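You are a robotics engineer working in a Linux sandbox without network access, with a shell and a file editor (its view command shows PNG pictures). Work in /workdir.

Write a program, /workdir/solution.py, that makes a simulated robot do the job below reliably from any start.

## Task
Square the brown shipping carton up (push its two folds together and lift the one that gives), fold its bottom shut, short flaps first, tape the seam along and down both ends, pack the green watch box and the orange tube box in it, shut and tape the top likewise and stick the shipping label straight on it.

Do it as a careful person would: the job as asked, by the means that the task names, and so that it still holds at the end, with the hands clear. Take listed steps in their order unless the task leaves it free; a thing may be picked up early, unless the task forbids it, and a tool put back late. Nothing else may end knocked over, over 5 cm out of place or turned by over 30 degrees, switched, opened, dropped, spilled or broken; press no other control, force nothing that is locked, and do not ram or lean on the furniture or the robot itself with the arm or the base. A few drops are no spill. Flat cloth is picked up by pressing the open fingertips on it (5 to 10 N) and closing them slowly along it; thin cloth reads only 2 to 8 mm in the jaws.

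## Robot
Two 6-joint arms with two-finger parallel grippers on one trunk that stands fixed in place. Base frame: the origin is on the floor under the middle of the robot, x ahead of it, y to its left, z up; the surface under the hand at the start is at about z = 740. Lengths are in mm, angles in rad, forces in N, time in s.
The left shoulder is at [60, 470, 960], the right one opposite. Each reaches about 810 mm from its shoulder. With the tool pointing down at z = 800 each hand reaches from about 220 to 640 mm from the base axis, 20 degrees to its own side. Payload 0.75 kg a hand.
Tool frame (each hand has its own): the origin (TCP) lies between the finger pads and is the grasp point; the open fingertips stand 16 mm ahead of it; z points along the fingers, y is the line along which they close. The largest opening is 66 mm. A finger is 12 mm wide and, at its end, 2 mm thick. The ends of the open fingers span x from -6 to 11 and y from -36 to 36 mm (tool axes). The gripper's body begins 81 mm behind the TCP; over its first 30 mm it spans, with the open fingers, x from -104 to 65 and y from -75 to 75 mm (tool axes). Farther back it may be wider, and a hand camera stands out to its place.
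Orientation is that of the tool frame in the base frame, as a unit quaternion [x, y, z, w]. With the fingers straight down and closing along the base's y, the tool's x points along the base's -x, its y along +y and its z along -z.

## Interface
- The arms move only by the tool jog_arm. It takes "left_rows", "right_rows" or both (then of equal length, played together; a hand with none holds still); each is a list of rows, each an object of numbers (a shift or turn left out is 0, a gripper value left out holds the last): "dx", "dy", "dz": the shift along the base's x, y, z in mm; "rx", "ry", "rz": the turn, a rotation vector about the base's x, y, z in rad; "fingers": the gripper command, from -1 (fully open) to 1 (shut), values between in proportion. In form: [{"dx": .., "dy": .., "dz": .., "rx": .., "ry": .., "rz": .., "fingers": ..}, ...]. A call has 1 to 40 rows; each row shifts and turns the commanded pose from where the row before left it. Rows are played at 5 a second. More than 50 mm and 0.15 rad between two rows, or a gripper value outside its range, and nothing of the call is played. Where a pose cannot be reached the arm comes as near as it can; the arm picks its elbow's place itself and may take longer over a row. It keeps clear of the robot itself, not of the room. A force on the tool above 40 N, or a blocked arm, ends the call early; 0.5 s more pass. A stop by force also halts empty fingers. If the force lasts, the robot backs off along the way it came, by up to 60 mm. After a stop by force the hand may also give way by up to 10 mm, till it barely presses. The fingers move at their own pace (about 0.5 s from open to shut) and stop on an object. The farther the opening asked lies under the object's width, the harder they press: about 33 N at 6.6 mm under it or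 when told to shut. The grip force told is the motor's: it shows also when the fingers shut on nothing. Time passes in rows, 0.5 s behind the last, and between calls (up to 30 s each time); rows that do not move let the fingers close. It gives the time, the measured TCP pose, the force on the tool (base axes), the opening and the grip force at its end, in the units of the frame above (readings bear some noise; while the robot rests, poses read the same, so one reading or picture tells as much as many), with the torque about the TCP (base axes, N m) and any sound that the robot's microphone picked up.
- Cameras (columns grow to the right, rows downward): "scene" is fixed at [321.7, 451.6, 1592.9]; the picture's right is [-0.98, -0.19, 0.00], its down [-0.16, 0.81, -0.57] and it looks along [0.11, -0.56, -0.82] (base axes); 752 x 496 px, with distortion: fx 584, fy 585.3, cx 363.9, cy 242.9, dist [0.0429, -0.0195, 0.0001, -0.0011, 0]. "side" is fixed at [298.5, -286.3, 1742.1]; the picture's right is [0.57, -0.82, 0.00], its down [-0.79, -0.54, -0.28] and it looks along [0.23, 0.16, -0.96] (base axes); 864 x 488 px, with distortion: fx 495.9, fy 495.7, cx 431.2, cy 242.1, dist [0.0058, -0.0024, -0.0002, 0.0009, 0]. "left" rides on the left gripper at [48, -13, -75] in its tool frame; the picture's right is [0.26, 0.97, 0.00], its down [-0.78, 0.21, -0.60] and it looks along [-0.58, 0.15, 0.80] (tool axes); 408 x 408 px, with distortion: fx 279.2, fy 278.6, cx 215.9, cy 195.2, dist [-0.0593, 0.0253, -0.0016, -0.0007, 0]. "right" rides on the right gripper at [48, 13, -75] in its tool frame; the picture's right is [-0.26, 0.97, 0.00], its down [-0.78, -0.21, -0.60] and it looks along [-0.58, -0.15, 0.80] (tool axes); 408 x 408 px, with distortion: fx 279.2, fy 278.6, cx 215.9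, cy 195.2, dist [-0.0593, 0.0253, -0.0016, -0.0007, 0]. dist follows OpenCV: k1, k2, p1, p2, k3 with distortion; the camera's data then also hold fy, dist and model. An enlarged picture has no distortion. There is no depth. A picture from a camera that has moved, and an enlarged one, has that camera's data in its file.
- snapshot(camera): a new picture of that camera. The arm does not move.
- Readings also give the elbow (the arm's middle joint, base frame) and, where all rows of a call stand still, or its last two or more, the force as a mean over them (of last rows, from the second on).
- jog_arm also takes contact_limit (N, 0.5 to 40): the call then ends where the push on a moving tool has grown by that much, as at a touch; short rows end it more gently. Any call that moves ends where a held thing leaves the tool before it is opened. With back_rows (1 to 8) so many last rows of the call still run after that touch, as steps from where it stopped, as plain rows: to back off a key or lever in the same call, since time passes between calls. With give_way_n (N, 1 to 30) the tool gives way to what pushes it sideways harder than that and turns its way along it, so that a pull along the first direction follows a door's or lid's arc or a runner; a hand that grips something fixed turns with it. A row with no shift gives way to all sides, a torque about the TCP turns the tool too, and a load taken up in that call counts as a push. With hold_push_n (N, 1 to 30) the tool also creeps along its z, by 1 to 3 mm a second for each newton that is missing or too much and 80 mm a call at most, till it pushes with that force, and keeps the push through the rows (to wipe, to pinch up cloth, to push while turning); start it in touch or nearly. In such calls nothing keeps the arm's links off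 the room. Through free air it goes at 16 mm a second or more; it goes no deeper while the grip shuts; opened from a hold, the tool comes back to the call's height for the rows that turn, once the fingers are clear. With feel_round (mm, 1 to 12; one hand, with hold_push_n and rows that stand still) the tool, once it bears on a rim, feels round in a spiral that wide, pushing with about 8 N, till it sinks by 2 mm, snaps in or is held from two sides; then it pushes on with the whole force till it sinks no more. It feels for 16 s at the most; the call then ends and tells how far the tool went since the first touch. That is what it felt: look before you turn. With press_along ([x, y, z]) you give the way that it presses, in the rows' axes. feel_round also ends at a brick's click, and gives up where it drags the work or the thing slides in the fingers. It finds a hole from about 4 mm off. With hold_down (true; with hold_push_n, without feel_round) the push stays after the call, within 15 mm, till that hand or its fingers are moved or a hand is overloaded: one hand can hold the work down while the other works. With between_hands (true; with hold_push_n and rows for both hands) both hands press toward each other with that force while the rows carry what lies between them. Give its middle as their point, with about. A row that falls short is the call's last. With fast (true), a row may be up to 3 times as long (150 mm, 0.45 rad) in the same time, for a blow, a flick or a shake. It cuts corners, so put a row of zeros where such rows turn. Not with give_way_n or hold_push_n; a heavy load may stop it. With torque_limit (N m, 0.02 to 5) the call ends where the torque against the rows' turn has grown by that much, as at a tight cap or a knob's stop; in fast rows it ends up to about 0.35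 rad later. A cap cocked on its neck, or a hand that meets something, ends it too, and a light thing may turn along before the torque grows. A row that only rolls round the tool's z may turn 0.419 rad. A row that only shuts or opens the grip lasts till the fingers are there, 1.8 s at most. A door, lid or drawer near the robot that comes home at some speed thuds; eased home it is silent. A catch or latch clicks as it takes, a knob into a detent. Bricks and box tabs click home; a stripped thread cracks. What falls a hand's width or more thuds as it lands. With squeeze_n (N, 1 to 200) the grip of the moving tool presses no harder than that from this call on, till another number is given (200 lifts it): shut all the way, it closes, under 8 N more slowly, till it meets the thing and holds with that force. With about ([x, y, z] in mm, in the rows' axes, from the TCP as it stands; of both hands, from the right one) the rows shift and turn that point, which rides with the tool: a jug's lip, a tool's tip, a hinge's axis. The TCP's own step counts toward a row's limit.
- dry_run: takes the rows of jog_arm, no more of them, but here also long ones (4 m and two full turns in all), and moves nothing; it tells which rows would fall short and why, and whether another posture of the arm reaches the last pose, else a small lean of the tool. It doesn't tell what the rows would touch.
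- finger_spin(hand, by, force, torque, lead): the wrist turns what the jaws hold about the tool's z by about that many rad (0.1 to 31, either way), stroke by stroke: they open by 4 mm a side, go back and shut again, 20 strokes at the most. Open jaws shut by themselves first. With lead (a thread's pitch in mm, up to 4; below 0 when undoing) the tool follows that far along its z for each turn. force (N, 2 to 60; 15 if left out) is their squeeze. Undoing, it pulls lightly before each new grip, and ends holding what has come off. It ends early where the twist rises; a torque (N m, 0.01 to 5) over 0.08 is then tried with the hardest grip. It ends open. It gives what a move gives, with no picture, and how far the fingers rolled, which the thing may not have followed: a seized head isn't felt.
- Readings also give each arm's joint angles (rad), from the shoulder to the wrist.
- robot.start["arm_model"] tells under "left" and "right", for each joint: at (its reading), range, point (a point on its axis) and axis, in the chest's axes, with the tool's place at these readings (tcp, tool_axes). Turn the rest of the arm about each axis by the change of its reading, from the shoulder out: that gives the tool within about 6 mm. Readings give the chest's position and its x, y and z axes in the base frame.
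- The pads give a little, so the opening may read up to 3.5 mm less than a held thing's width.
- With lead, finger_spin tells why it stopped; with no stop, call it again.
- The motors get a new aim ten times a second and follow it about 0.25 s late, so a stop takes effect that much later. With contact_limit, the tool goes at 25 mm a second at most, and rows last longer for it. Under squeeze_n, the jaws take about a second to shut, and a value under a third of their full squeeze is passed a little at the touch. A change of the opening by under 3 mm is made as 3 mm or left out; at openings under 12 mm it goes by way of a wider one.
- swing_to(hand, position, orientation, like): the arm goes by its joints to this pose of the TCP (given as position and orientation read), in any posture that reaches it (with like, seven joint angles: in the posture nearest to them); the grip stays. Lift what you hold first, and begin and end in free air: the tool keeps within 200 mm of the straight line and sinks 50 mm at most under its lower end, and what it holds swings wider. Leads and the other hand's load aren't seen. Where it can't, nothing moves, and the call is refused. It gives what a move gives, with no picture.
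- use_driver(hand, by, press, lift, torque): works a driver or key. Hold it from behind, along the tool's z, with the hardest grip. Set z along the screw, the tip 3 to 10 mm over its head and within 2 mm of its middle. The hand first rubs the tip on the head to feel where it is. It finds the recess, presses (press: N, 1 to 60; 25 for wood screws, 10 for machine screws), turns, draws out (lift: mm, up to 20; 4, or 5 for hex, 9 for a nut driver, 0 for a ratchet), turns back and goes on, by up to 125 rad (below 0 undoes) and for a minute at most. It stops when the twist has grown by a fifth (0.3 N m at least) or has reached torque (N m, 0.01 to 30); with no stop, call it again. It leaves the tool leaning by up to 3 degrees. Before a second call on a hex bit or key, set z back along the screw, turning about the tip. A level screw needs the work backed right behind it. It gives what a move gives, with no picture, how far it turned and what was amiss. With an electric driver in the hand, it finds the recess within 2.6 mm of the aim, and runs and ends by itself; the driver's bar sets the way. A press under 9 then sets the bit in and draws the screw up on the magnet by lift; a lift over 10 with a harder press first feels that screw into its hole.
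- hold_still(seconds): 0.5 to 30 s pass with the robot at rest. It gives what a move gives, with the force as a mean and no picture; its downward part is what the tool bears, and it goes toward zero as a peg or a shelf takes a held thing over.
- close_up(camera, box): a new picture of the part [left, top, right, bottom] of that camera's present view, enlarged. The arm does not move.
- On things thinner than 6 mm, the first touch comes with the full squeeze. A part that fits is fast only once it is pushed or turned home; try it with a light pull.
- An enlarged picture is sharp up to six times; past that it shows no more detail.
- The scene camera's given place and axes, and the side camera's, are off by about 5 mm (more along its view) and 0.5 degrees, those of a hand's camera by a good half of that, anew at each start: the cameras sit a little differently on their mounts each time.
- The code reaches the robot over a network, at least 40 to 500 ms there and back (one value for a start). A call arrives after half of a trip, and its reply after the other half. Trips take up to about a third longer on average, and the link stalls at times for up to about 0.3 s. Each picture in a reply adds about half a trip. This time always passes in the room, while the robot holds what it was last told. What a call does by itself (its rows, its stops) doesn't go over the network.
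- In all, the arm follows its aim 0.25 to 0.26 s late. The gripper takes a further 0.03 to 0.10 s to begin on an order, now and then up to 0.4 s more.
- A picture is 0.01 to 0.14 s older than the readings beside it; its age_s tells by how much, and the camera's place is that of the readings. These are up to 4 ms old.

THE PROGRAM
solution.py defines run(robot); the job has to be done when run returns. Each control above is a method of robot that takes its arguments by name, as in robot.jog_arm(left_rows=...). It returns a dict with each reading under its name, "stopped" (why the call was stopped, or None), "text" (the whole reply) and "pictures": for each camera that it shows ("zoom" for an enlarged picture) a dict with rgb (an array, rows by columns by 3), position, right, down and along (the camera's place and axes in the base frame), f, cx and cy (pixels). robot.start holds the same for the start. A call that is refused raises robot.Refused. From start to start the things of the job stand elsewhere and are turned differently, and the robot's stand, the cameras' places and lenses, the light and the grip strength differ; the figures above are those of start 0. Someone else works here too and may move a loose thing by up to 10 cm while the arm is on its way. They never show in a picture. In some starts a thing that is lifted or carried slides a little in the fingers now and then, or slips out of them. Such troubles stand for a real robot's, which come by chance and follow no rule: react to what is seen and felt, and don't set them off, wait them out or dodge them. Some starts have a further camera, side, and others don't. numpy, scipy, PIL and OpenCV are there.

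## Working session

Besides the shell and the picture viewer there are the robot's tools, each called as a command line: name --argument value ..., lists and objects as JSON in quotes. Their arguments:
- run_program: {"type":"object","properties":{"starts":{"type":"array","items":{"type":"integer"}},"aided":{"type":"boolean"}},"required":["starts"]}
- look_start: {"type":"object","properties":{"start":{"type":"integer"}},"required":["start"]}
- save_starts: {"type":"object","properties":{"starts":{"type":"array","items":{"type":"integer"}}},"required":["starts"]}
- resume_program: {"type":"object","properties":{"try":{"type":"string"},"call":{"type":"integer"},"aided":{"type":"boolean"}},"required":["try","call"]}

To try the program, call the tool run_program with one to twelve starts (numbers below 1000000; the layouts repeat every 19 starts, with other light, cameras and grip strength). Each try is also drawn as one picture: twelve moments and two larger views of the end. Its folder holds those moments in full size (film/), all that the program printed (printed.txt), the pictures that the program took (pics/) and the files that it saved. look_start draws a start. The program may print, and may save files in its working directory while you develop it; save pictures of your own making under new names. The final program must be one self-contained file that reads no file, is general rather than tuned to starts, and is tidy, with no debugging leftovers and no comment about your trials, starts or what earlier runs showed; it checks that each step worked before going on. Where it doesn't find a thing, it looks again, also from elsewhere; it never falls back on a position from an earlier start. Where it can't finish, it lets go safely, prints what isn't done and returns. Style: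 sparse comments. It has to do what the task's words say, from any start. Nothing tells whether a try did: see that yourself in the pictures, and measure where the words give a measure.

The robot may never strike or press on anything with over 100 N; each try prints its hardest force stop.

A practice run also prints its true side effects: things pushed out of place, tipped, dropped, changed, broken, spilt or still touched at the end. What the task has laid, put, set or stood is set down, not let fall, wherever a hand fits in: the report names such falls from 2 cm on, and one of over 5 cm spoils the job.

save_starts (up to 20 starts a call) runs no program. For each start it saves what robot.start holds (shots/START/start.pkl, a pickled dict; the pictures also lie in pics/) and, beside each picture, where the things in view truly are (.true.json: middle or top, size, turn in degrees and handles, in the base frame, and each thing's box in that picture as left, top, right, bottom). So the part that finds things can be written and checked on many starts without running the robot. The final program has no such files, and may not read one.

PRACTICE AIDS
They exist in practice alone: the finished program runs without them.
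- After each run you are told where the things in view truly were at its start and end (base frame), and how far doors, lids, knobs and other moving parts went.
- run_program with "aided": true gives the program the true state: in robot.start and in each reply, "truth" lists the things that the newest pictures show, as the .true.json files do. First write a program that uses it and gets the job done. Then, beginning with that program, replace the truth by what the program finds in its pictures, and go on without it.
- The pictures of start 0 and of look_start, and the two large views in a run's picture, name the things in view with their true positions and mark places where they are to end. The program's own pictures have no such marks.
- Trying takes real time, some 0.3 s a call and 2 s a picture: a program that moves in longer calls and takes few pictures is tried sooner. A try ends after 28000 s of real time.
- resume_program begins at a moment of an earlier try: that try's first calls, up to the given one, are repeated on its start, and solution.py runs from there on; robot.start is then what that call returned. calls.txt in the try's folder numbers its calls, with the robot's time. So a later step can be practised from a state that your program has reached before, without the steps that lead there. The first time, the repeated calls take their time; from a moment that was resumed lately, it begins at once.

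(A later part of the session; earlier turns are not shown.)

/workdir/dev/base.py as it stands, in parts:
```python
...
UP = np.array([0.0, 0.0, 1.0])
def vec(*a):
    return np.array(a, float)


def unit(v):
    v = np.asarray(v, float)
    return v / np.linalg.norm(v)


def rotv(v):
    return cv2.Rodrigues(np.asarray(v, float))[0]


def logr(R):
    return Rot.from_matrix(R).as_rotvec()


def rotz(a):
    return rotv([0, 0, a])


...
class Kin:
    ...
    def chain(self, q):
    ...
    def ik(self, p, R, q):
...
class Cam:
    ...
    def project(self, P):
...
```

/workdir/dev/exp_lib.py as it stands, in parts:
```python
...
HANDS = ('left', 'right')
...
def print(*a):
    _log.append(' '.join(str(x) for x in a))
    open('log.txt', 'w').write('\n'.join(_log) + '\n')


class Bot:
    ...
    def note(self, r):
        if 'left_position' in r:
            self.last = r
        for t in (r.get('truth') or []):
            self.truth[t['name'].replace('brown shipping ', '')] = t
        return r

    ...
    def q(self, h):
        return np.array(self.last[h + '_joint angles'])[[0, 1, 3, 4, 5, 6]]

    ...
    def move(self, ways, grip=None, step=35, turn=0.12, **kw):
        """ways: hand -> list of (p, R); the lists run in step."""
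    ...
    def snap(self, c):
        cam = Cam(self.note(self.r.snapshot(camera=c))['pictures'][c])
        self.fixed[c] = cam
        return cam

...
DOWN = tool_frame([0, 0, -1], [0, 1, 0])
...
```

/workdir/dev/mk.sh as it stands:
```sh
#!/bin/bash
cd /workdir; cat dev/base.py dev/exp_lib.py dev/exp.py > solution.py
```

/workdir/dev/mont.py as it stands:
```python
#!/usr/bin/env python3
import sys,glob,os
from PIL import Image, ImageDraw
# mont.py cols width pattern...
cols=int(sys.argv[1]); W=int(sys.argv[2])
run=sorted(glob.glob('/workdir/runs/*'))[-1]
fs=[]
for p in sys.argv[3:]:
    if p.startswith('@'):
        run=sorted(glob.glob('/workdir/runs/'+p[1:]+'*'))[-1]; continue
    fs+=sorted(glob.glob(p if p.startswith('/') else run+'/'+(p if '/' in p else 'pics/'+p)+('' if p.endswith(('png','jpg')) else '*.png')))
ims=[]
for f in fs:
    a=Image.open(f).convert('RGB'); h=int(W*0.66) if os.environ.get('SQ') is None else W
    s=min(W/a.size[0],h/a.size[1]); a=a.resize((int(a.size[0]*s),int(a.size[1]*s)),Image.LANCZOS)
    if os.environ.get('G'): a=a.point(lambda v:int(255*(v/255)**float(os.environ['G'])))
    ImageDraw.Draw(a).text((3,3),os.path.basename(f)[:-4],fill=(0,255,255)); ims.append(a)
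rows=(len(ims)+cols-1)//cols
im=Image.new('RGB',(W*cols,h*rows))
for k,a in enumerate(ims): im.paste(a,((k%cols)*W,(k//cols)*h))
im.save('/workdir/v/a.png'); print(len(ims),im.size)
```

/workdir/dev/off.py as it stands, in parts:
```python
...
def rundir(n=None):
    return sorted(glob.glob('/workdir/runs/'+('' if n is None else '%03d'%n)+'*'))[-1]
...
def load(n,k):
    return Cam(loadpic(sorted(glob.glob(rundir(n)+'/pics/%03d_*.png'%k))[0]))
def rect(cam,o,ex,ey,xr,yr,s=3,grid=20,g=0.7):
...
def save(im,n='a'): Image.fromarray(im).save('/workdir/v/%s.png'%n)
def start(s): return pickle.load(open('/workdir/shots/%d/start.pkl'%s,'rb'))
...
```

run_program --starts '[12]' --aided true

```text
start 12: the program ran to its end; ended at 244 s after 96 calls; force stops 0; side effects: none; picture: runs/009_start12/film.png
truly, at the start (base frame, mm): brown shipping carton middle [495.0, -155.0, 742.0], turned -93.0 degrees; green watch box middle [389.0, 143.0, 770.0], turned -154.0 degrees; brown shipping carton inside top [448.0, -153.0, 818.0], turned -93.0 degrees; orange tube box middle [503.0, 274.0, 768.0], turned 94.0 degrees; shipping label middle [628.0, 120.0, 815.0], turned -103.0 degrees; order board middle [433.0, 194.0, 744.0], turned -75.0 degrees; brown shipping carton left bottom flap middle [409.0, -121.0, 748.0], turned to 0.0 degrees (shut 90.0, open 0.0); brown shipping carton front bottom flap middle [404.0, -151.0, 742.0], turned to 0.0 degrees (shut 90.0, open 0.0); brown shipping carton back bottom flap middle [397.0, -301.0, 751.0], turned to 0.0 degrees (shut 90.0, open 0.0); brown shipping carton left wall middle [496.0, -125.0, 748.0], turned to 2.0 degrees (shut 90.0, open 0.0); brown shipping carton right bottom flap middle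 [400.0, -331.0, 744.0], turned to -0.0 degrees (shut 90.0, open 0.0); brown shipping carton back wall middle [488.0, -305.0, 751.0], turned to 178.0 degrees (shut 90.0, open 0.0); brown shipping carton right wall middle [487.0, -335.0, 744.0], turned to 2.0 degrees (shut 90.0, open 0.0); brown shipping carton left top flap middle [584.0, -129.0, 748.0], turned to 0.0 degrees (shut 90.0, open 0.0); label feeder middle [653.0, 114.0, 777.0], turned -103.0 degrees; brown shipping carton front top flap middle [586.0, -159.0, 742.0], turned to 0.0 degrees (shut 90.0, open 0.0)
truly, at the end (base frame, mm): brown shipping carton middle [495.0, -155.0, 742.0], turned -93.0 degrees; green watch box middle [389.0, 143.0, 770.0], turned -154.0 degrees; brown shipping carton inside top [448.0, -153.0, 818.0], turned -93.0 degrees; orange tube box middle [503.0, 274.0, 768.0], turned 94.0 degrees; shipping label middle [628.0, 120.0, 815.0], turned -103.0 degrees; red tape gun middle [489.0, -506.0, 769.0], turned 5.0 degrees; order board middle [433.0, 194.0, 744.0], turned -75.0 degrees; brown shipping carton right bottom flap middle [400.0, -331.0, 744.0], turned to -0.0 degrees (shut 90.0, open 0.0); brown shipping carton back bottom flap middle [397.0, -301.0, 751.0], turned to 0.0 degrees (shut 90.0, open 0.0); brown shipping carton right wall middle [487.0, -335.0, 744.0], turned to 2.0 degrees (shut 90.0, open 0.0); brown shipping carton back wall middle [488.0, -305.0, 751.0], turned to 178.0 degrees (shut 90.0, open 0.0)
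truly, parts that move: brown shipping carton left bottom flap turns from 90 (shut) to 0 (open) degrees: 0 at the start, 0 to 0 on the way, 0 at the end; brown shipping carton front bottom flap turns from 90 (shut) to 0 (open) degrees: 0 at the start, 0 to 0 on the way, 0 at the end; brown shipping carton back bottom flap turns from 90 (shut) to 0 (open) degrees: 0 at the start, 0 to 0 on the way, 0 at the end; brown shipping carton left wall turns from 90 (shut) to 0 (open) degrees: 2 at the start, 2 to 2 on the way, 2 at the end; brown shipping carton right bottom flap turns from 90 (shut) to 0 (open) degrees: -0 at the start, -0 to -0 on the way, -0 at the end; brown shipping carton back wall turns from 90 (shut) to 0 (open) degrees: 178 at the start, 178 to 178 on the way, 178 at the end; brown shipping carton right wall turns from 90 (shut) to 0 (open) degrees: 2 at the start, 2 to 2 on the way, 2 at the end; brown shipping carton left top flap turns from 90 (shut) to 0 (open) degrees: 0 at the start, 0 to 0 on the way, 0 at the end
```

```bash
cd /workdir; dev/lg | cut -c1-150 | head -30; SQ=1 dev/mont.py 8 190 '0[1-9]*left' '0[1-9]*right' '1*right'
```

```text
 l t=10 [351.5  82.8 937.6] lag [-0.2 -4.2 -1.2] a2 F [-1.1  2.5  0.8] op 65.9 0.1
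 l t=18 [497.4 -77.8 989. ] lag [ 2.4 -1.9  6.5] a3 F [-3.1  3.4  0.1] op 65.9 0.1
 l t=27 [431.7 -38.3 897. ] lag [-0.1 -3.4 18.3] a3 F [ 4.5 -5.8 -0.7] op 65.9 0.1
 l t=30 [372.9 -96.6 874.4] lag [ 0.7 -5.7  3.6] a1 F [-1.2  3.1  0.9] op 65.9 0.1
 l t=34 [438.9  52.6 893.4] lag [ 1.9 -1.8  2. ] a1 F [-5.4  4.9 -1.5] op 65.9 0.1
 l t=42 [493.1  33.8 979.2] lag [ 1.6  2.2 15.8] a3 F [ 4.5 -4.2 -1.2] op 65.9 0.1
 l t=52 [ 360.6   10.9 1011.3] lag [-0.1 -0.4  1.4] a2 F [-0.3 -0.2  1.1] op 65.9 0.0
 l t=57 [365.3  86.7 881. ] lag [ 4.1 -1.1  7.2] a2 F [ 3.6 -3.5 -2.1] op 65.9 0.0
 l t=61 [ 286.2 -217.7  944.2] lag [ 4.4 -2.2  8.1] a2 F [-1.8  7.9 -0.9] op 65.9 0.2
 l t=70 [447.  -76.2 959.5] lag [ 3.7  1.4 23.8] a4 F [ 2.6 -4.  -1.4] op 65.9 0.1
 l t=73 [383.1  21.1 864.9] lag [ 4.3 -2.4 14.6] a3 F [ 3.4 -5.8 -2.1] op 65.9 0.0
 l t=77 [301.6 -36.8 859.4] lag [ 2.  -4.3  2.8] a1 F [-2.6  4.8  0.7] op 65.9 0.1
 l t=80 [309.8 -27.8 881.4] lag [ 3.  -3.1 14.4] a1 F [ 2.9 -5.3 -1.1] op 65.9 0.1
 l t=84 [426.6 -95.5 871.9] lag [ 4.7 -3.1  4.7] a1 F [-3.5  3.2  1.9] op 65.9 0.0
 l t=92 [ 448.3 -105.2  966.7] lag [ 1.8 -3.3 30.9] a5 F [ 0.9 -1.5 -2. ] op 65.9 0.1
 l t=97 [ 345.4  -46.1 1041.1] lag [3.1 0.8 5.3] a2 F [-1.6  6.6 -2.3] op 65.9 0.1
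 l t=103 [273.4 -87.  961.2] lag [ 1.8 -0.9 15.3] a1 F [ 4.8 -8.   0.5] op 65.9 0.1
 l t=106 [346.2 -71.4 876.1] lag [ 4.4 -1.7  3.2] a1 F [-1.5  2.2  0.4] op 65.9 0.1
 l t=112 [ 509.7  -23.9 1012.1] lag [ 1.5  0.6 22.7] a4 F [ 2.6 -3.4 -0.4] op 65.9 0.1
 l t=121 [ 399.3  -20.7 1012.4] lag [ 1.   0.7 16.6] a2 F [ 5.7 -4.4 -1.7] op 65.9 0.1
 l t=124 [ 366.9 -147.1 1016.2] lag [ 3.6 -1.1  5.3] a1 F [-3.9  5.4 -0.5] op 65.9 0.1
 l t=128 [500.  -95.5 971.6] lag [ 4.5 -1.8  8.7] a2 F [-5.2  5.8 -0.6] op 65.9 0.0
 r t=138 [ 321.1 -213.2  941.5] lag [ 2.1  2.2 -1.9] a2 F [-1.  -3.1  0.8] op 65.9 0.1
 r t=144 [ 419.4 -135.9  974.2] lag [4.  2.2 0.2] a2 F [-2.5 -4.  -0.5] op 65.9 0.0
 r t=150 [ 299.4 -321.5 1010.4] lag [ 0.5  0.1 -2.6] a1 F [2.6 2.5 0.7] op 65.9 0.1
 r t=153 [ 410.9 -198.2  907.2] lag [ 4.2  1.7 -3. ] a0 F [-3.5 -2.8  0.2] op 65.9 0.0
 r t=159 [ 411.3 -349.3  967.3] lag [ 1.9 -1.5  1.9] a3 F [ 3.8  2.3 -0.4] op 65.9 0.0
 r t=163 [ 495.4 -205.2  876.4] lag [ 3.   3.3 -0.3] a2 F [-4.7 -3.2 -1.2] op 65.9 0.1
 r t=169 [ 465.9 -100.9 1035.7] lag [-0.6 -1.2 12.2] a3 F [2.4 5.7 0.2] op 65.9 0.0
 r t=172 [ 460.5 -221.   917.5] lag [3.4 0.4 7. ] a3 F [ 3.3  2.9 -1.2] op 65.9 0.1
43 (1520, 1140)
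```

View /workdir/v/a.png

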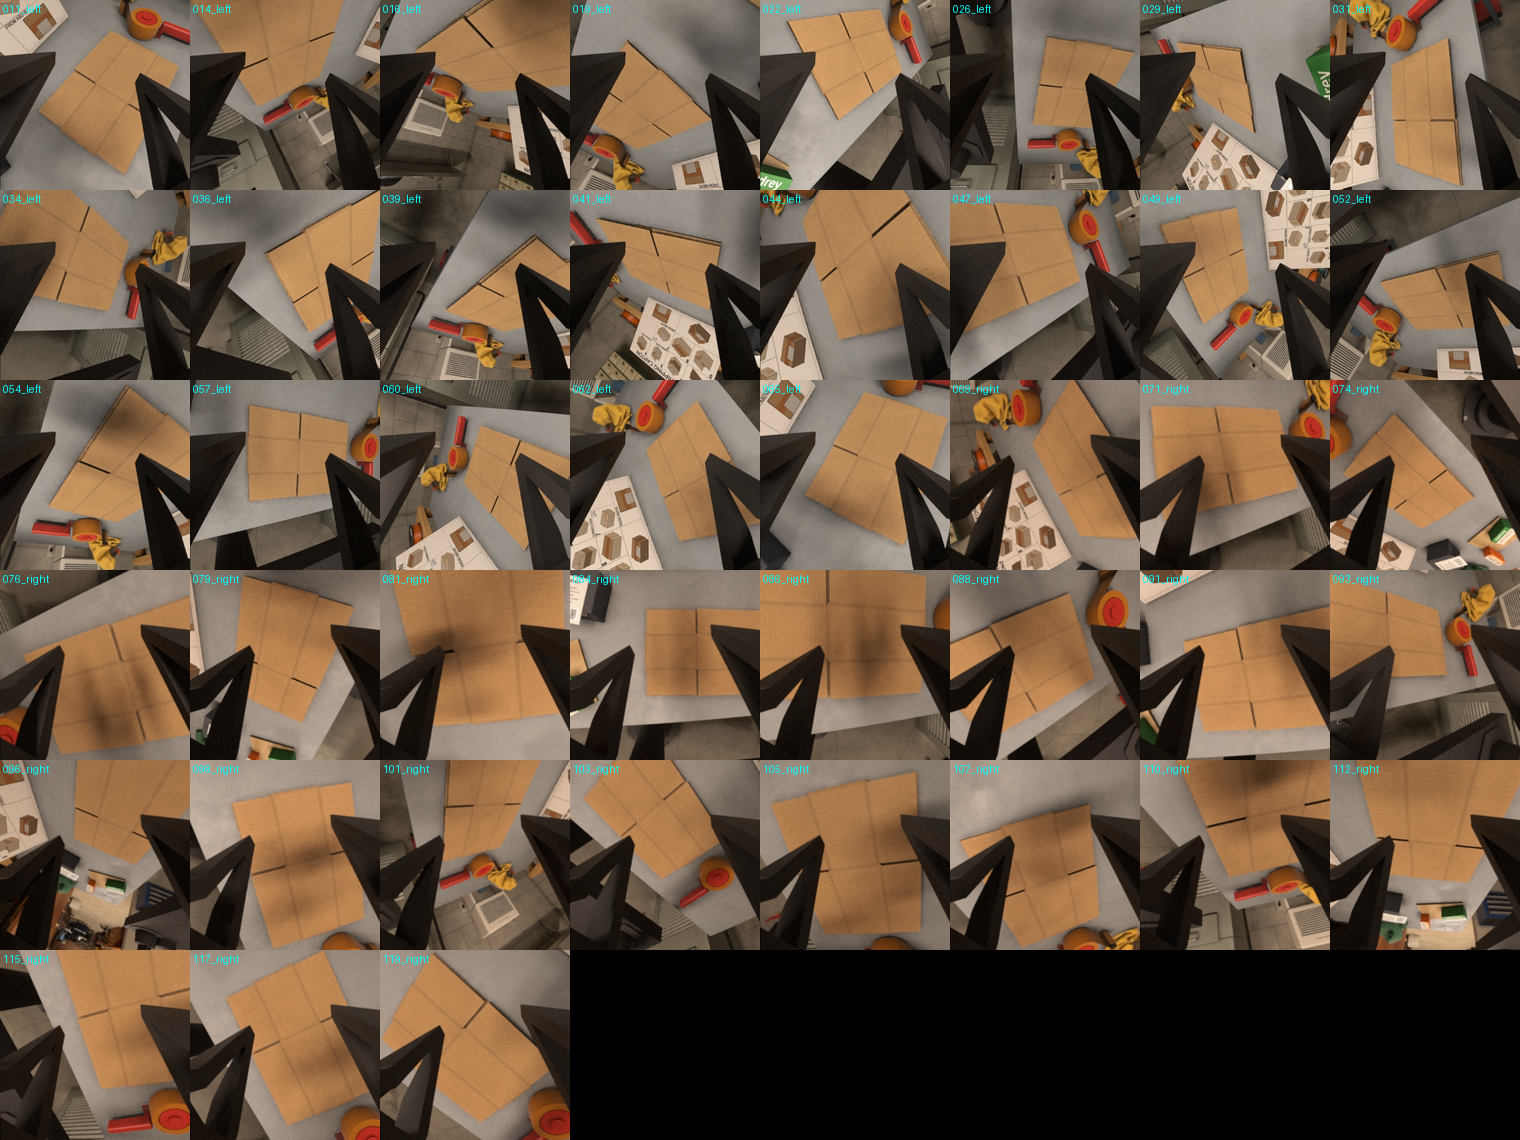

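```bash
cd /workdir; cat > dev/cal1.py <<'E'
exec(open('/workdir/dev/off.py').read())
from scipy.ndimage import map_coordinates
def mkcam(d):
    c=Cam.__new__(Cam); c.__dict__.update(d); return c
def flat_edges():
    E=[]
    def add(a,b,inw):
        n=max(2,int(np.linalg.norm(vec(*a)-vec(*b))/7))
        for t in np.linspace(0.05,0.95,n):
            p=vec(*a)*(1-t)+vec(*b)*t
            z=min(12.2,7+p[0]*5.2/150)
            E.append([p[0],p[1],z,inw[0],inw[1],0])
    for s in (1,-1):
        add((153,129*s),(357,129*s),(0,-s))
        add((3,129*s),(147,129*s),(0,-s))
        add((357,56*s),(357,129*s),(-1,0)); add((3,56*s),(3,125*s),(1,0))
        add((147,56*s),(147,125*s),(-1,0)); add((153,56*s),(153,125*s),(1,0))
    add((0,-49),(0,49),(1,0)); add((360,-53),(360,53),(-1,0))
    E=np.array(E)
    m=(E[:,0]<150)&(abs(E[:,1])>128); E[m,2]=3.5
    return E
def search(cam,F,ok,P,N,T,rad):
    u=cam.project(P); t=cam.project(P+T)-u; t/=np.linalg.norm(t,axis=1)[:,None]
    n=np.c_[-t[:,1],t[:,0]]; n*=np.sign(((cam.project(P+N)-u)*n).sum(1))[:,None]
    s=np.arange(-rad,rad+0.1,0.5)
    X=u[:,None]+s[None,:,None]*n[:,None]
    f=sum(map_coordinates(F,[X[...,1]+k*t[:,1,None],X[...,0]+k*t[:,0,None]],order=1) for k in (-1,0,1))/3
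    o=map_coordinates(ok,[X[...,1],X[...,0]],order=0)
    g=f[:,4:]-f[:,:-4]; g*= (o[:,4:]*o[:,:-4]); sc=s[2:-2]
    i=np.clip(g.argmax(1),1,g.shape[1]-2); r=np.arange(len(u))
    a,b,c=g[r,i-1],g[r,i],g[r,i+1]
    d=sc[i]+0.5*np.clip(0.5*(a-c)/np.minimum(a-2*b+c,-1e-6),-1,1)
    good=(b>15)&(a>0)&(c>0)&(o[:,len(s)//2]>0)
    return u+d[:,None]*n,n,good
def fit(cam,ok,o,Rc,E):
    F=cv2.GaussianBlur(cam.rgb[...,0].astype(np.float32)-cam.rgb[...,2],(0,0),0.7)
    P=o+E[:,:3]@Rc.T; N=E[:,3:]@Rc.T; T=np.cross(N,UP)
    c=mkcam(cam.__dict__); p0,R0=cam.pos.copy(),cam.R.copy()
    x=np.zeros(6)
    def setx(x): c.pos=p0+x[:3]; c.R=rotv(x[3:]/300)@R0
    # coarse shift
    best=None; u=cam.project(P); ui=cam.project(P+N*2.5); uo=cam.project(P-N*2.5); Fb=cv2.GaussianBlur(F,(0,0),1.5)
    for a in np.radians(np.arange(-6,7,2)):
      M=rotz(a)[:2,:2]; m=vec(204,204)
      for dx in range(-36,37,3):
        for dy in range(-36,37,3):
            A=((ui-m)@M.T+m+[dx,dy]).astype(int); B=((uo-m)@M.T+m+[dx,dy]).astype(int)
            v=(A.min(1)>0)&(B.min(1)>0)&(A.max(1)<407)&(B.max(1)<407); A=A[v];B=B[v]
            s=(np.clip(Fb[A[:,1],A[:,0]]-Fb[B[:,1],B[:,0]],0,40)*ok[B[:,1],B[:,0]]).sum()
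            if best is None or s>best[0]: best=(s,(u-m)@M.T+m+[dx,dy])
    v=(u.min(1)>0)&(u.max(1)<407)
    x=least_squares(lambda x:(setx(x),np.r_[(c.project(P[v])-best[1][v]).ravel(),x[:3]*2])[1],x).x
    for rad in (8,6,4,3,3):
        setx(x); q,n,g=search(c,F,ok,P,N,T,rad)
        s=least_squares(lambda x:(setx(x),np.r_[((c.project(P[g])-q[g])*n[g]).sum(1),x*0.01])[1],x,loss='cauchy',f_scale=0.6); x=s.x
    setx(x); e=((c.project(P[g])-q[g])*n[g]).sum(1)
    return c,x,g,e,s.jac,(q,n)
if __name__=='__main__':
    data,T,model=pickle.load(open(rundir(9)+'/cal.pkl','rb'))
    E=flat_edges(); Rc=rotz(np.radians(-92.8)); o=vec(495,-155,740)-105*Rc[:,0]
    z=mkcam(data[1][1]); save(rect(z,o+UP*12,Rc[:,0],Rc[:,1],(-20,380),(-150,150),s=3))
    out=[]
    for h in ('left','right'):
        ims=np.array([d[1]['rgb'].max(2) for d in data if d[0]==h]); ok=(cv2.dilate((np.percentile(ims,85,axis=0)<80).astype(np.uint8),np.ones((7,7)))==0).astype(np.float32); ok[:2]=ok[-2:]=0; ok[:,:2]=ok[:,-2:]=0
        for _,d,r in [d for d in data if d[0]==h]:
            cam=mkcam(d); c,x,g,e,J,(q,n)=fit(cam,ok,o,Rc,E)
            sd=np.sqrt(np.diag(np.linalg.inv(J.T@J)))*0.5
            print(h,g.sum(),'%.2f'%np.median(abs(e)),x[:3],np.degrees(x[3:]/300),sd[:3])
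            out.append((h,{k:v for k,v in d.items() if k!='rgb'},r,c.pos,c.R,E[g],q[g],n[g]))
    pickle.dump((out,model,o,Rc),open('v/cal_fit.pkl','wb'))
E
python3 dev/cal1.py
```

```text
left 62 0.26 [  5.8 -99.4 -40.5] [ 6.  -0.7 -5.5] [ 9.9 21.2 17.1]
left 167 0.12 [-28.1 -14.6   2.6] [ 2.  -6.7 -1.5] [0.9 0.4 0.4]
left 142 0.12 [-11.5 -14.8   3.9] [-0.1 -6.5 -4.5] [0.5 0.3 0.7]
left 106 0.14 [-11.9  -6.8  -5.3] [-0.6 -6.8 -3.7] [0.4 0.8 1.6]
left 133 0.30 [-8.8 -8.2 -9.6] [ 1.2 -6.6 -2.2] [0.8 0.4 0.8]
left 187 0.10 [-19.5 -13.7   2.2] [ 4.6 -5.3 -1.5] [0.8 0.3 0.4]
left 151 0.15 [ -9.2 -11.9  -4.4] [-0.4 -6.4 -1.1] [1.  0.5 0.9]
left 165 0.30 [-13.   -3.3 -21.3] [ 3.8 -5.6 -3.4] [0.5 0.7 1.2]
left 201 0.16 [-33.9  -7.7   1.5] [-1.3 -6.2 -4.1] [0.3 0.5 0.4]
left 149 0.12 [-23.  -20.    8.6] [-0.1 -6.4 -4.9] [0.9 0.4 0.5]
left 159 0.22 [ -9.2 -17.3   1.4] [-0.9 -5.8 -5.7] [0.4 0.3 1.1]
left 125 0.11 [-6.5 -6.2 -6.4] [-0.9 -6.5 -3.9] [0.4 0.3 0.6]
left 160 0.19 [-14.3  -3.7  -6. ] [-1.  -6.3 -4.9] [0.5 0.4 0.6]
left 125 0.20 [-24.3  -6.4 -12.1] [ 2.3 -6.6 -1.7] [0.4 0.3 0.3]
left 159 0.11 [-28.  -17.8  10.9] [ 0.2 -6.7 -3.9] [0.8 0.3 0.5]
left 186 0.15 [-14.  -11.3   6.4] [-0.7 -6.3 -3.4] [0.7 0.6 0.9]
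left 164 0.09 [-12.4  -6.8  -9.9] [-1.1 -6.3 -1. ] [0.4 0.5 0.6]
left 136 0.11 [-8.9 -8.8 -4.4] [-0.8 -6.4 -2.4] [0.3 0.3 0.5]
left 173 0.17 [-17.2 -19.1  12.2] [ 1.4 -6.5 -2.1] [1.7 0.6 0.5]
left 170 0.09 [-20.7  -9.6 -20. ] [ 3.7 -5.7 -0.2] [0.7 0.4 0.8]
left 149 0.11 [-22.6  -6.   -8.4] [ 0.2 -6.7 -0.8] [0.8 1.1 0.7]
left 159 0.11 [-26.6 -13.7   0.7] [ 1.6 -6.7 -1.3] [0.8 0.6 0.5]
right 147 0.16 [-4.3 -3.   2.8] [ 1.4  3.  -1.9] [0.3 0.7 0.4]
right 162 0.14 [ 1.3 -6.4 -1.1] [ 1.   2.4 -1.8] [1.  0.5 0.5]
right 174 0.17 [-1.5 -3.7  4.6] [ 3.2  2.  -0.9] [0.7 1.  0.6]
right 131 0.17 [ 0.3 -1.5  8.6] [ 3.   0.9 -1.2] [0.7 0.4 0.5]
right 148 0.12 [-3.9 -6.7  0.3] [ 2.7  1.5 -1.4] [0.7 0.4 0.4]
right 66 0.06 [-0.1 -7.1  2.6] [ 2.9  2.  -1.1] [0.9 0.7 0.1]
right 147 0.18 [  1.7 -10.1   3.3] [ 2.   2.3 -0.8] [3.2 1.1 0.7]
right 83 0.10 [ 1.7 -8.2  2.7] [ 1.8  1.9 -2.1] [0.9 1.  0.7]
right 151 0.15 [ 3.8 -5.8  0.3] [ 2.3  2.  -0.1] [0.8 0.6 0.4]
right 140 0.21 [ -2.9 -12.2   5.7] [ 2.6  0.7 -1.6] [2.1 0.6 0.9]
right 128 0.12 [ 6.5 -2.  -2.1] [ 0.2  3.1 -2.2] [1.1 1.2 1. ]
right 116 0.11 [-0.8 -9.2  2. ] [ 3.1  0.2 -1.2] [1.  0.6 0.5]
right 150 0.15 [ 3.5 -4.3  9.1] [ 2.1  1.  -1.8] [0.5 0.3 0.3]
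right 142 0.19 [ 0.2  0.2 -2.9] [ 0.4  2.2 -1.3] [0.5 0.5 1.2]
right 144 0.15 [ 1.3 -4.7  7.5] [2.5 0.7 0.5] [1.4 0.7 0.6]
right 149 0.26 [ 3.7 -3.8  9.7] [ 2.6  1.  -0.5] [0.5 0.3 0.3]
right 162 0.13 [ 2.8 -3.6  7.6] [ 2.   1.6 -0.8] [0.6 0.2 0.4]
right 104 0.19 [ 6.1  3.2 19.1] [ 3.4  2.2 -1.4] [3.1 1.1 7.4]
right 102 0.08 [-1.3 -7.7  2. ] [ 3.1  0.8 -1.5] [0.7 0.4 0.2]
right 104 0.09 [ 5.4 -5.  12.2] [ 3.1  0.9 -1.3] [1.8 1.1 1.1]
right 143 0.12 [ 3.7 -7.1 10.3] [ 2.5  0.6 -1.7] [0.8 0.5 0.2]
right 140 0.13 [ 1.7 -6.9  9.1] [ 2.7  0.3 -0.8] [0.4 0.4 0.3]
```

```bash
cd /workdir; cat > dev/cal2.py <<'E'
exec(open('/workdir/dev/off.py').read())
np.set_printoptions(precision=2)
out,model,o,Rc=pickle.load(open('v/cal_fit.pkl','rb'))
def gtorque(k,q):
    p,R,pts,axs=k.chain(q)
    ms=[(1,0.8,(pts[1]+pts[2])/2),(2,0.35,(pts[2]*0.6+pts[3]*0.4)),(3,0.4,(pts[3]+pts[4])/2),(4,0.12,(pts[4]+pts[5])/2),(5,0.6,p+R@vec(-15,0,-100))]
    return np.array([sum(np.cross(c-pts[j],-UP*m*9.81e-3)@axs[j] for i,m,c in ms if i>=j) for j in range(6)])
for h in ('left','right'):
    D=[d for d in out if d[0]==h and len(d[5])>70]
    k=Kin(model[h],vec(0,0,960),np.eye(3))
    rows=[]
    for d in D:
        r=d[2]; q=np.array(r[h+'_joint angles'])[[0,1,3,4,5,6]]
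        p,R,pts,axs=k.chain(q); pm=np.array(r[h+'_position']); Rm=Rot.from_quat(r[h+'_orientation']).as_matrix()
        cp=Rm.T@(d[1]['pos']-pm); cR=Rm.T@d[1]['R']
        rows.append((q,pm,Rm,p,R,cp,cR,gtorque(k,q),d))
    print(h,'fk err',np.abs([r[1]-r[3] for r in rows]).max(0), 'cam',rows[0][5],rows[5][5])
    def campose(x,r,use):
        q,pm,Rm,p,R,cp,cR,tq,d=r
        dq=x[:6]/300+use[0]*x[6:12]/300*tq+use[1]*x[12:18]/300*np.tanh(tq/0.03)
        p1,R1,pts,_=k.chain(q+dq); p1=p1+pm-p; R1=R1@R.T@Rm
        B=rotv(use[2]*x[27:30]/300); p1=B@(p1-pts[1])+pts[1]+use[2]*x[24:27]; R1=B@R1
        return p1+R1@(cp+x[18:21]), R1@rotv(x[21:24]/300)@cR
    def res(x,use,sep=False):
        e=[]
        for r in rows:
            d=r[-1]; c=Cam.__new__(Cam); c.__dict__.update(d[1]); c.pos,c.R=campose(x,r,use)
            e.append(((c.project(o+d[5][:,:3]@Rc.T)-d[6])*d[7]).sum(1))
        return e if sep else np.r_[np.concatenate(e),x*0.02]
    for use in ((0,0,0),(1,0,0),(1,1,0),(1,0,1),(1,1,1)):
        x=least_squares(res,np.zeros(30),args=(use,)).x
        x=least_squares(res,x,args=(use,),loss='soft_l1',f_scale=0.5).x
        e=res(x,use,True)
        print(use,'med %.2f'%np.median(abs(np.concatenate(e))),'off',np.degrees(x[:6]/300),'comp',np.degrees(x[6:12]/300),'play',np.degrees(x[12:18]/300),'\n      cam',x[18:21],np.degrees(x[21:24]/300),'base',x[24:27],np.degrees(x[27:30]/300))
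    for r,ee in zip(rows,e):
        p,R=campose(x,r,use); d=r[-1]
        print(r[0],r[7],'%.2f'%np.median(abs(ee)),d[3]-p,np.degrees(logr(d[4]@R.T)))
E
python3 dev/cal2.py
```

```text
left fk err [0.56 0.43 0.81] cam [ 49.5  -14.18 -73.54] [ 47.68 -10.81 -74.42]
(0, 0, 0) med 0.52 off [ 2.51 -0.06  0.48 -5.01 -3.6  53.73] comp [-0.  0. -0. -0. -0.  0.] play [-0.  0. -0. -0. -0. -0.] 
      cam [-11.43  46.84  -3.06] [ 0.24 -0.1  54.31] base [0. 0. 0.] [0. 0. 0.]
(1, 0, 0) med 0.44 off [ 2.51 -1.    1.71 -5.12 -3.65  7.03] comp [ 0.    0.12 -0.32 -0.39 -0.11  0.31] play [-0.  0. -0. -0.  0. -0.] 
      cam [ 2.93  9.11 -3.63] [ 0.11 -0.32  7.51] base [0. 0. 0.] [0. 0. 0.]
(1, 1, 0) med 0.43 off [ 2.51 -0.53  0.82 -5.14 -3.65  8.02] comp [ 0.    0.13 -0.32 -0.14 -0.11  3.24] play [ 0.   -0.52  0.89 -0.06  0.02 -0.17] 
      cam [ 2.88 10.16 -3.54] [ 0.14 -0.31  8.51] base [0. 0. 0.] [0. 0. 0.]
(1, 0, 1) med 0.25 off [ 0.98  0.2   0.19 -5.13 -3.69  1.58] comp [0.   0.03 0.01 0.1  0.11 0.64] play [-0.  0.  0.  0. -0. -0.] 
      cam [ 0.47  5.2  -0.58] [ 0.01 -0.11  2.34] base [-8.32  0.49 -1.58] [-0.35 -0.28 -1.07]
(1, 1, 1) med 0.24 off [ 7.12  0.03  0.16 -5.14 -3.68  1.46] comp [-0.    0.04 -0.03  0.25  0.18  4.16] play [-0.    0.03  0.16 -0.05 -0.02 -0.21] 
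      cam [ 0.4   5.22 -0.44] [ 0.03 -0.12  2.23] base [-8.27  0.6  -1.67] [-0.32 -0.24  5.07]
[0.83 0.7  1.07 0.64 0.41 2.35] [ 0.    8.19  3.8  -0.14  0.38  0.  ] 0.17 [-1.16 -0.59  0.75] [ 0.14 -0.22 -0.03]
[ 0.95  0.67  1.22 -0.04  0.66 -0.93] [ 0.    7.89  3.61 -0.06  0.4  -0.04] 0.15 [-2.37 -0.29 -2.35] [-0.24 -0.32  0.17]
[1.03 0.78 1.1  0.18 0.69 0.07] [ 0.    8.28  3.64 -0.05  0.41  0.02] 0.20 [-0.83 -0.27 -2.07] [-0.25 -0.15  0.11]
[ 0.72  0.85  0.82  0.31  1.49 -0.36] [ 0.    8.29  3.43 -0.23  0.06  0.03] 0.29 [-3.39 -0.86 -1.5 ] [-0.04 -0.42  0.18]
[0.63 0.48 1.5  1.2  0.56 2.42] [ 0.    6.99  3.5  -0.32  0.01 -0.05] 0.20 [ 0.03 -0.83  2.1 ] [ 0.3  -0.05 -0.01]
[ 0.97  0.84  0.41  0.06  1.89 -0.69] [ 0.    8.1   3.27 -0.09  0.07  0.  ] 0.19 [-2.08 -0.75 -2.09] [-0.03 -0.35  0.06]
[ 0.61  0.43  1.88  1.25  0.82 -0.71] [ 0.    6.08  2.81 -0.31 -0.17  0.07] 0.32 [ 0.55 -5.03 -6.11] [-0.29 -0.5  -0.06]
[ 1.3   0.9   0.78 -0.33  0.6   2.51] [0.   8.8  3.81 0.19 0.42 0.06] 0.26 [ 1.02 -1.25  0.5 ] [0.12 0.16 0.16]
[ 1.05  0.73  0.97 -0.47  0.78 -1.45] [ 0.    8.24  3.75  0.13  0.35 -0.05] 0.10 [-3.43  0.73 -3.31] [-0.35 -0.43  0.22]
[ 1.01  0.59  1.4  -0.24  0.84 -0.98] [ 0.    7.3   3.31  0.03  0.23 -0.03] 0.31 [-1.41 -0.53 -4.33] [-0.43 -0.28  0.16]
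[ 1.06  0.67  1.26  0.23  0.98 -0.24] [ 0.    7.68  3.39 -0.12  0.22  0.01] 0.38 [ 0.45 -0.21 -1.27] [-0.15 -0.08  0.13]
[1.07 0.46 1.66 0.21 0.42 0.64] [0.   6.74 3.3  0.01 0.41 0.04] 0.27 [ 0.88 -0.79 -1.67] [-0.22  0.07 -0.06]
[0.88 0.82 1.19 1.01 0.5  0.76] [ 0.    8.29  3.52 -0.16  0.18  0.06] 0.23 [-0.81 -0.1  -0.96] [-0.06 -0.18  0.1 ]
[ 0.98  0.72  1.03 -0.05  0.49 -2.44] [ 0.    8.24  3.78 -0.04  0.46 -0.04] 0.33 [-1.66  0.45  0.09] [-0.09 -0.23 -0.02]
[ 1.28  0.86  0.42 -0.67  1.68 -0.8 ] [ 0.    8.26  3.38  0.34  0.18 -0.05] 0.36 [-0.49  1.16 -2.73] [-0.28 -0.14  0.17]
[1.11 0.92 0.46 0.28 1.64 0.45] [ 0.    8.52  3.47 -0.14  0.16  0.03] 0.19 [-0.3   0.02 -0.48] [ 0.   -0.13  0.01]
[ 1.07  1.08  0.41  0.03  1.55 -0.2 ] [ 0.    8.88  3.52 -0.04  0.15  0.  ] 0.22 [-0.34  0.31 -0.61] [-0.03 -0.14  0.03]
[ 0.84  0.85  0.51 -0.03  1.2  -2.38] [ 0.    8.45  3.6  -0.04  0.3  -0.03] 0.49 [-1.15 -2.    2.67] [ 0.41 -0.25 -0.26]
[0.66 0.64 1.19 1.25 1.21 0.11] [ 0.    7.67  3.51 -0.52 -0.05  0.08] 0.22 [-2.72 -0.7  -1.21] [ 0.06 -0.49  0.01]
[1.   0.73 0.87 0.57 0.76 1.36] [ 0.    8.32  3.85 -0.16  0.4   0.06] 0.20 [ 0.37  1.01 -0.75] [-0.15 -0.05 -0.08]
[0.83 0.85 0.79 0.5  0.65 2.33] [ 0.    8.67  3.81 -0.16  0.39  0.01] 0.21 [-0.75 -0.14  0.5 ] [ 0.06 -0.14 -0.06]
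right fk err [0.36 0.76 0.97] cam [ 47.5   13.8  -73.81] [ 47.42  12.6  -73.63]
(0, 0, 0) med 0.30 off [ -1.04  -0.29   0.17   2.95  -0.11 -15.65] comp [ 0. -0. -0.  0. -0. -0.] play [-0.  0. -0.  0. -0.  0.] 
      cam [-2.59 12.67 -3.92] [-0.24 -0.22 14.98] base [0. 0. 0.] [0. 0. 0.]
(1, 0, 0) med 0.28 off [-1.03 -0.85  0.47  2.93 -0.14 -5.04] comp [ 0.    0.06 -0.04  0.13  0.14  1.18] play [0. 0. 0. 0. 0. 0.] 
      cam [ 1.29  4.09 -3.24] [-0.25 -0.19  4.36] base [0. 0. 0.] [0. 0. 0.]
(1, 1, 0) med 0.28 off [-1.03 -0.4   0.19  2.93 -0.15 -3.71] comp [-0.    0.06 -0.01  0.17  0.02  4.37] play [ 0.   -0.45  0.19 -0.02  0.01 -0.15] 
      cam [ 1.65  2.94 -3.33] [-0.26 -0.19  3.04] base [0. 0. 0.] [0. 0. 0.]
(1, 0, 1) med 0.20 off [ 1.5   0.18 -0.06  2.86 -0.21 -9.57] comp [ 0.   -0.01  0.    0.15  0.17  1.5 ] play [ 0.  0.  0.  0.  0. -0.] 
      cam [ 0.15  7.8  -2.48] [-0.18 -0.25  8.77] base [-2.18 -0.42  1.87] [ 0.37 -0.04 -2.72]
(1, 1, 1) med 0.20 off [ 1.32  0.09 -0.05  2.86 -0.21 -8.61] comp [ 0.   -0.    0.01  0.18  0.15  2.35] play [-0.    0.09 -0.05 -0.01  0.   -0.04] 
      cam [ 0.48  6.99 -2.5 ] [-0.18 -0.25  7.8 ] base [-2.18 -0.4   1.89] [ 0.37 -0.05 -2.54]
[ 1.16  0.41  1.71 -0.75  1.66  0.42] [ 0.    5.85  2.67  0.4  -0.32 -0.07] 0.17 [ 0.26  0.45 -0.18] [-0.05  0.03  0.01]
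[ 1.09  0.48  1.47 -0.98  1.39 -1.96] [ 0.    6.56  3.06  0.45 -0.19  0.05] 0.21 [-2.46  0.18 -1.54] [-0.1  -0.39  0.12]
[ 0.64 -0.14  1.91 -0.12  1.52 -0.39] [ 0.    3.59  3.29  0.04 -0.02 -0.  ] 0.22 [ 2.11 -1.25  0.41] [0.15 0.28 0.14]
[0.56 0.7  1.11 0.22 1.79 0.71] [ 0.    7.42  3.05 -0.08 -0.23 -0.01] 0.22 [-0.97  1.28 -1.22] [-0.37 -0.15  0.1 ]
[ 0.54 -0.05  2.02 -0.47  1.   -1.29] [ 0.    4.07  3.26  0.15  0.1  -0.02] 0.19 [-1.17 -0.34 -0.93] [ 0.09 -0.26  0.09]
[ 0.95  0.41  1.24 -0.68  1.19 -2.28] [0.   6.72 3.51 0.34 0.09 0.02] 0.21 [-2.24 -3.76  1.18] [ 0.55 -0.26  0.07]
[ 0.78  0.32  1.77 -0.73  0.92 -2.26] [ 0.    5.77  3.02  0.28 -0.04  0.03] 0.32 [-0.19 -1.11  0.37] [ 0.17 -0.1   0.  ]
[ 0.62  0.96  0.39 -0.61  1.85 -2.56] [ 0.    8.31  3.16  0.3  -0.07  0.04] 0.22 [-0.54  0.65 -0.3 ] [-0.13 -0.07 -0.12]
[ 0.53  0.39  1.48 -0.38  0.8  -2.41] [ 0.    6.57  3.48  0.13  0.21 -0.  ] 0.29 [-4.77 -2.9   2.14] [ 0.34 -0.84 -0.23]
[ 1.27  0.45  1.48 -1.06  1.64 -2.13] [ 0.    6.33  2.95  0.49 -0.26  0.07] 0.16 [ 1.83  2.8  -1.64] [-0.42  0.14 -0.16]
[ 0.12  0.08  1.79  0.28  0.96 -2.09] [ 0.    4.92  3.38 -0.22  0.14 -0.03] 0.13 [-0.22 -1.58 -1.01] [ 0.22 -0.04  0.02]
[0.72 0.33 1.65 0.13 0.72 2.12] [0.   6.16 3.33 0.01 0.23 0.03] 0.24 [-0.35 -0.29  0.17] [ 0.08 -0.08  0.02]
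[ 1.23  0.34  1.53 -0.64  1.32  2.55] [ 0.    6.02  3.17  0.41 -0.12  0.04] 0.22 [ 0.5   0.9  -5.34] [-0.55 -0.22  0.03]
[0.44 0.79 0.39 0.05 1.81 2.49] [0.   7.83 3.15 0.02 0.02 0.  ] 0.16 [-0.26 -0.36  0.01] [ 0.05 -0.01 -0.08]
[0.59 1.02 0.52 0.17 1.52 2.14] [ 0.    8.63  3.38 -0.04  0.01 -0.  ] 0.28 [ 0.59  0.04 -0.18] [-0.04  0.02 -0.14]
[ 0.82  0.82  0.83 -0.17  1.18  2.4 ] [0.   8.28 3.49 0.17 0.13 0.03] 0.12 [-0.37 -0.18  0.21] [ 0.02 -0.04  0.02]
[ 0.89  0.73  1.11 -0.32  1.47  2.46] [ 0.    7.58  3.09  0.25 -0.18  0.01] 0.28 [ 4.64  3.44 14.34] [ 1.48  0.16 -0.32]
[ 0.3   0.35  1.62  0.04  1.09 -1.6 ] [ 0.    6.08  3.17 -0.1   0.05 -0.01] 0.14 [-0.32 -0.86 -0.35] [ 0.13 -0.05 -0.01]
[0.5  0.43 1.37 0.27 1.29 2.07] [ 0.    6.56  3.28 -0.09 -0.01 -0.01] 0.16 [ 1.97 -2.01  2.29] [ 0.45  0.19 -0.07]
[0.48 0.28 1.63 0.39 0.85 2.05] [ 0.    5.95  3.39 -0.12  0.18  0.01] 0.19 [-0.23 -1.42  0.41] [ 0.19 -0.02 -0.03]
[0.35 0.76 0.87 0.2  1.25 2.53] [ 0.    8.04  3.47 -0.08  0.1  -0.  ] 0.23 [-1.33 -0.29  0.65] [ 0.05 -0.22 -0.11]
```

```bash
cd /workdir; cat > dev/cal3.py <<'E'
src=open('/workdir/dev/cal2.py').read()
exec(src[:src.index("for h in ('left'")])
for h in ('left','right'):
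    D=[d for d in out if d[0]==h and len(d[5])>70]
    k=Kin(model[h],vec(0,0,960),np.eye(3)); s=1 if h=='left' else -1
    st=start(12); c0=Cam(st['pictures'][h]); p0,R0,_,_=k.chain(np.array(st[h+'_joint angles'])[[0,1,3,4,5,6]])
    cp=R0.T@(c0.pos-p0); cR=R0.T@c0.R; print(cp,cR)
    rows=[]
    for d in D:
        r=d[2]; q=np.array(r[h+'_joint angles'])[[0,1,3,4,5,6]]
        Rm=d[1]['R']@cR.T; pm=d[1]['pos']-Rm@cp
        q1,e=k.ik(pm,Rm,q)
        p,R,pts,axs=k.chain(q1)
        rows.append((q1,pm,Rm,p,R,gtorque(k,q1),d))
    def campose(x,r,use):
        q,pm,Rm,p,R,tq,d=r
        dq=x[:6]/300+use[0]*x[6:12]/300*tq+use[1]*x[12:18]/300*np.tanh(tq/0.03)
        p1,R1,pts,_=k.chain(q+dq); p1=p1+pm-p; R1=R1@R.T@Rm
        p1=p1+use[3]*(x[30]*unit(pts[2]-pts[1])+x[31]*unit(pts[4]-pts[2]))
        B=rotv(use[2]*x[27:30]/300*[1,1,0]); p1=B@(p1-pts[1])+pts[1]+use[2]*x[24:27]; R1=B@R1
        return p1+R1@(cp+x[18:21]), R1@rotv(x[21:24]/300)@cR
    W=np.r_[[0.02]*6,[0.5]*6,[0.5]*6,[1.0]*3,[2.0]*3,[0.1]*8]
    def res(x,use,sep=False):
        e=[]
        for r in rows:
            d=r[-1]; c=Cam.__new__(Cam); c.__dict__.update(d[1]); c.pos,c.R=campose(x,r,use)
            e.append(((c.project(o+d[5][:,:3]@Rc.T)-d[6])*d[7]).sum(1))
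        return e if sep else np.r_[np.concatenate(e),x*W*0.5]
    for use in ((0,0,0,0),(0,0,1,0),(1,0,1,0),(1,1,1,0),(1,1,0,1),(1,1,1,1)):
        x=least_squares(res,np.zeros(32),args=(use,)).x
        x=least_squares(res,x,args=(use,),loss='soft_l1',f_scale=0.5).x
        e=res(x,use,True)
        print(use,'med %.3f'%np.median(abs(np.concatenate(e))),'off',np.degrees(x[:6]/300),'comp',np.degrees(x[6:12]/300),'play',np.degrees(x[12:18]/300),'\n      cam',x[18:21],np.degrees(x[21:24]/300),'base',x[24:27],np.degrees(x[27:30]/300),x[30:])
E
python3 dev/cal3.py
```

```text
[ 46.36 -13.39 -75.  ] [[ 0.26 -0.78 -0.58]
 [ 0.97  0.21  0.15]
 [ 0.   -0.6   0.8 ]]
(0, 0, 0, 0) med 0.574 off [ 2.5  -0.08  0.61 -5.07 -3.61 -0.54] comp [-0. -0.  0.  0.  0.  0.] play [-0.  0. -0.  0. -0.  0.] 
      cam [ 1.36  3.3  -3.35] [ 0.15 -0.23 -0.01] base [0. 0. 0.] [0. 0. 0.] [0. 0.]
(0, 0, 1, 0) med 0.279 off [ 2.11  0.56 -0.03 -5.14 -3.67 -0.74] comp [ 0. -0. -0.  0. -0. -0.] play [-0.  0.  0.  0.  0.  0.] 
      cam [ 0.09  3.43 -0.79] [ 0.01 -0.16 -0.01] base [-7.98  1.36 -0.42] [-0.27 -0.19  0.  ] [0. 0.]
(1, 0, 1, 0) med 0.263 off [ 2.09  0.17 -0.01 -5.14 -3.69 -0.77] comp [ 0.    0.01  0.05  0.02 -0.01  0.22] play [ 0. -0.  0.  0.  0.  0.] 
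      cam [ 0.04  3.46 -0.48] [-0.   -0.14 -0.01] base [-8.01  0.94 -0.97] [-0.2  -0.14  0.  ] [0. 0.]
(1, 1, 1, 0) med 0.270 off [ 2.09  0.05  0.06 -5.14 -3.68 -0.77] comp [-0.    0.02  0.04  0.12  0.    0.79] play [-0.    0.    0.   -0.04 -0.01 -0.04] 
      cam [ 0.05  3.52 -0.55] [ 0.01 -0.15 -0.01] base [-7.91  0.89 -1.13] [-0.15 -0.11  0.  ] [0. 0.]
(1, 1, 0, 1) med 0.392 off [ 2.53 -0.33  0.48 -5.14 -3.65 -0.48] comp [ 0.    0.07 -0.13 -0.18 -0.22  0.69] play [ 0.    0.    0.   -0.01  0.   -0.06] 
      cam [ 0.63  2.7  -2.84] [ 0.05 -0.21 -0.01] base [-0. -0.  0.] [ 0. -0. -0.] [-4.36 -0.3 ]
(1, 1, 1, 1) med 0.261 off [ 2.1  -0.8   0.28 -5.13 -3.69 -0.73] comp [-0.    0.05 -0.   -0.09 -0.12  0.35] play [ 0.    0.    0.   -0.01  0.01 -0.05] 
      cam [ 0.17  3.26 -1.56] [-0.   -0.14 -0.01] base [-5.77 -2.71 -1.07] [0.27 0.1  0.  ] [-3.78 -0.53]
[ 48.38  12.86 -73.56] [[-0.26 -0.78 -0.58]
 [ 0.97 -0.21 -0.15]
 [-0.   -0.6   0.8 ]]
(0, 0, 0, 0) med 0.302 off [-1.05 -0.27  0.14  2.96 -0.08 -0.69] comp [-0. -0.  0. -0. -0. -0.] play [-0. -0. -0.  0.  0. -0.] 
      cam [ 2.39  0.1  -4.05] [-0.28 -0.17  0.  ] base [0. 0. 0.] [0. 0. 0.] [0. 0.]
(0, 0, 1, 0) med 0.206 off [-1.22  0.01 -0.03  2.86 -0.17 -0.79] comp [-0.  0.  0. -0. -0.  0.] play [-0.  0. -0.  0. -0.  0.] 
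      cam [ 2.88  0.28 -3.18] [-0.2  -0.24 -0.  ] base [-2.01 -0.39  0.8 ] [0.34 0.02 0.  ] [0. 0.]
(1, 0, 1, 0) med 0.201 off [-1.23  0.14 -0.02  2.86 -0.19 -0.82] comp [-0.   -0.   -0.01  0.17  0.19  1.32] play [ 0. -0.  0.  0.  0.  0.] 
      cam [ 2.7   0.25 -2.49] [-0.21 -0.23 -0.  ] base [-2.27 -0.35  1.68] [ 0.38 -0.07  0.  ] [0. 0.]
(1, 1, 1, 0) med 0.200 off [-1.23  0.16 -0.04  2.85 -0.19 -0.82] comp [ 0.    0.   -0.01  0.25  0.24  0.86] play [-0.    0.   -0.   -0.01 -0.01  0.03] 
      cam [ 2.69  0.24 -2.47] [-0.21 -0.23 -0.  ] base [-2.28 -0.3   1.8 ] [ 0.39 -0.09  0.  ] [0. 0.]
(1, 1, 0, 1) med 0.246 off [-1.02 -0.19  0.2   2.93 -0.19 -0.65] comp [ 0.    0.   -0.07 -0.11  0.    0.34] play [-0.   -0.    0.   -0.01 -0.01  0.04] 
      cam [ 3.01  0.67 -4.26] [-0.22 -0.24 -0.  ] base [-0. -0.  0.] [ 0. -0.  0.] [-1.31 -1.41]
(1, 1, 1, 1) med 0.197 off [-1.21  0.01  0.08  2.86 -0.19 -0.8 ] comp [-0.    0.   -0.03  0.07  0.11  0.19] play [ 0.    0.    0.   -0.01 -0.02  0.06] 
      cam [ 3.09  0.29 -3.66] [-0.22 -0.25 -0.  ] base [-1.12  0.12  0.79] [0.34 0.02 0.  ] [-0.76 -0.67]
```

```bash
cd /workdir
cat > dev/exp.py <<'E'
import pickle
def run(robot):
    b=Bot(robot)
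    rng=np.random.default_rng(2)
    data=[]
    park={'left':(vec(330,430,1050),DOWN),'right':(vec(330,-560,1080),DOWN)}
    b.move({h:[park[h]] for h in HANDS})
    for h in HANDS:
        k=b.kin[h]; n=0
        qc,_=k.ik(*b.cmd[h],b.q(h))
        while n<70:
            if n%5==0:
                q=np.array([rng.uniform(0.1,1.3),rng.uniform(-0.3,1.1),rng.uniform(0.3,2.2),rng.uniform(-1.2,1.2),rng.uniform(0.35,1.9),rng.uniform(-2,2)]); m=12
            else:
                q=qc+rng.normal(0,1,6)*[0.04,0.04,0.05,0.08,0.08,0.08]*(1 if n%5<3 else 0.3); m=3
            p,R,pts,_=k.chain(q)
            if not(870<p[2]<1060 and 270<p[0]<640 and pts[4][2]>930 and (p+R@vec(-110,0,-110))[2]>860 and q[4]>0.3 and q[2]>0.25 and q[1]<1.15): continue
            way=[k.chain(qc+(q-qc)*t)[:2] for t in np.linspace(0,1,m+1)[1:]]
            if min(w[0][2] for w in way)<850 or max(w[0][0] for w in way)>650: continue
            q0=b.q(h)
            b.move({h:way}); n+=1; q1=b.q(h); F1=b.last[h+'_force']
            b.note(robot.hold_still(seconds=0.6))
            data.append((h,qc,q,q0,q1,b.q(h),F1,b.last[h+'_force'],b.last[h+'_torque'])); qc=q
        q,_=k.ik(*park[h],k.at)
        b.move({h:[k.chain(qc+(q-qc)*t)[:2] for t in np.linspace(0,1,14)[1:]]})
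    pickle.dump((data,robot.start['arm_model']),open('lag.pkl','wb'))
E
dev/mk.sh
```

```text
(no output)
```

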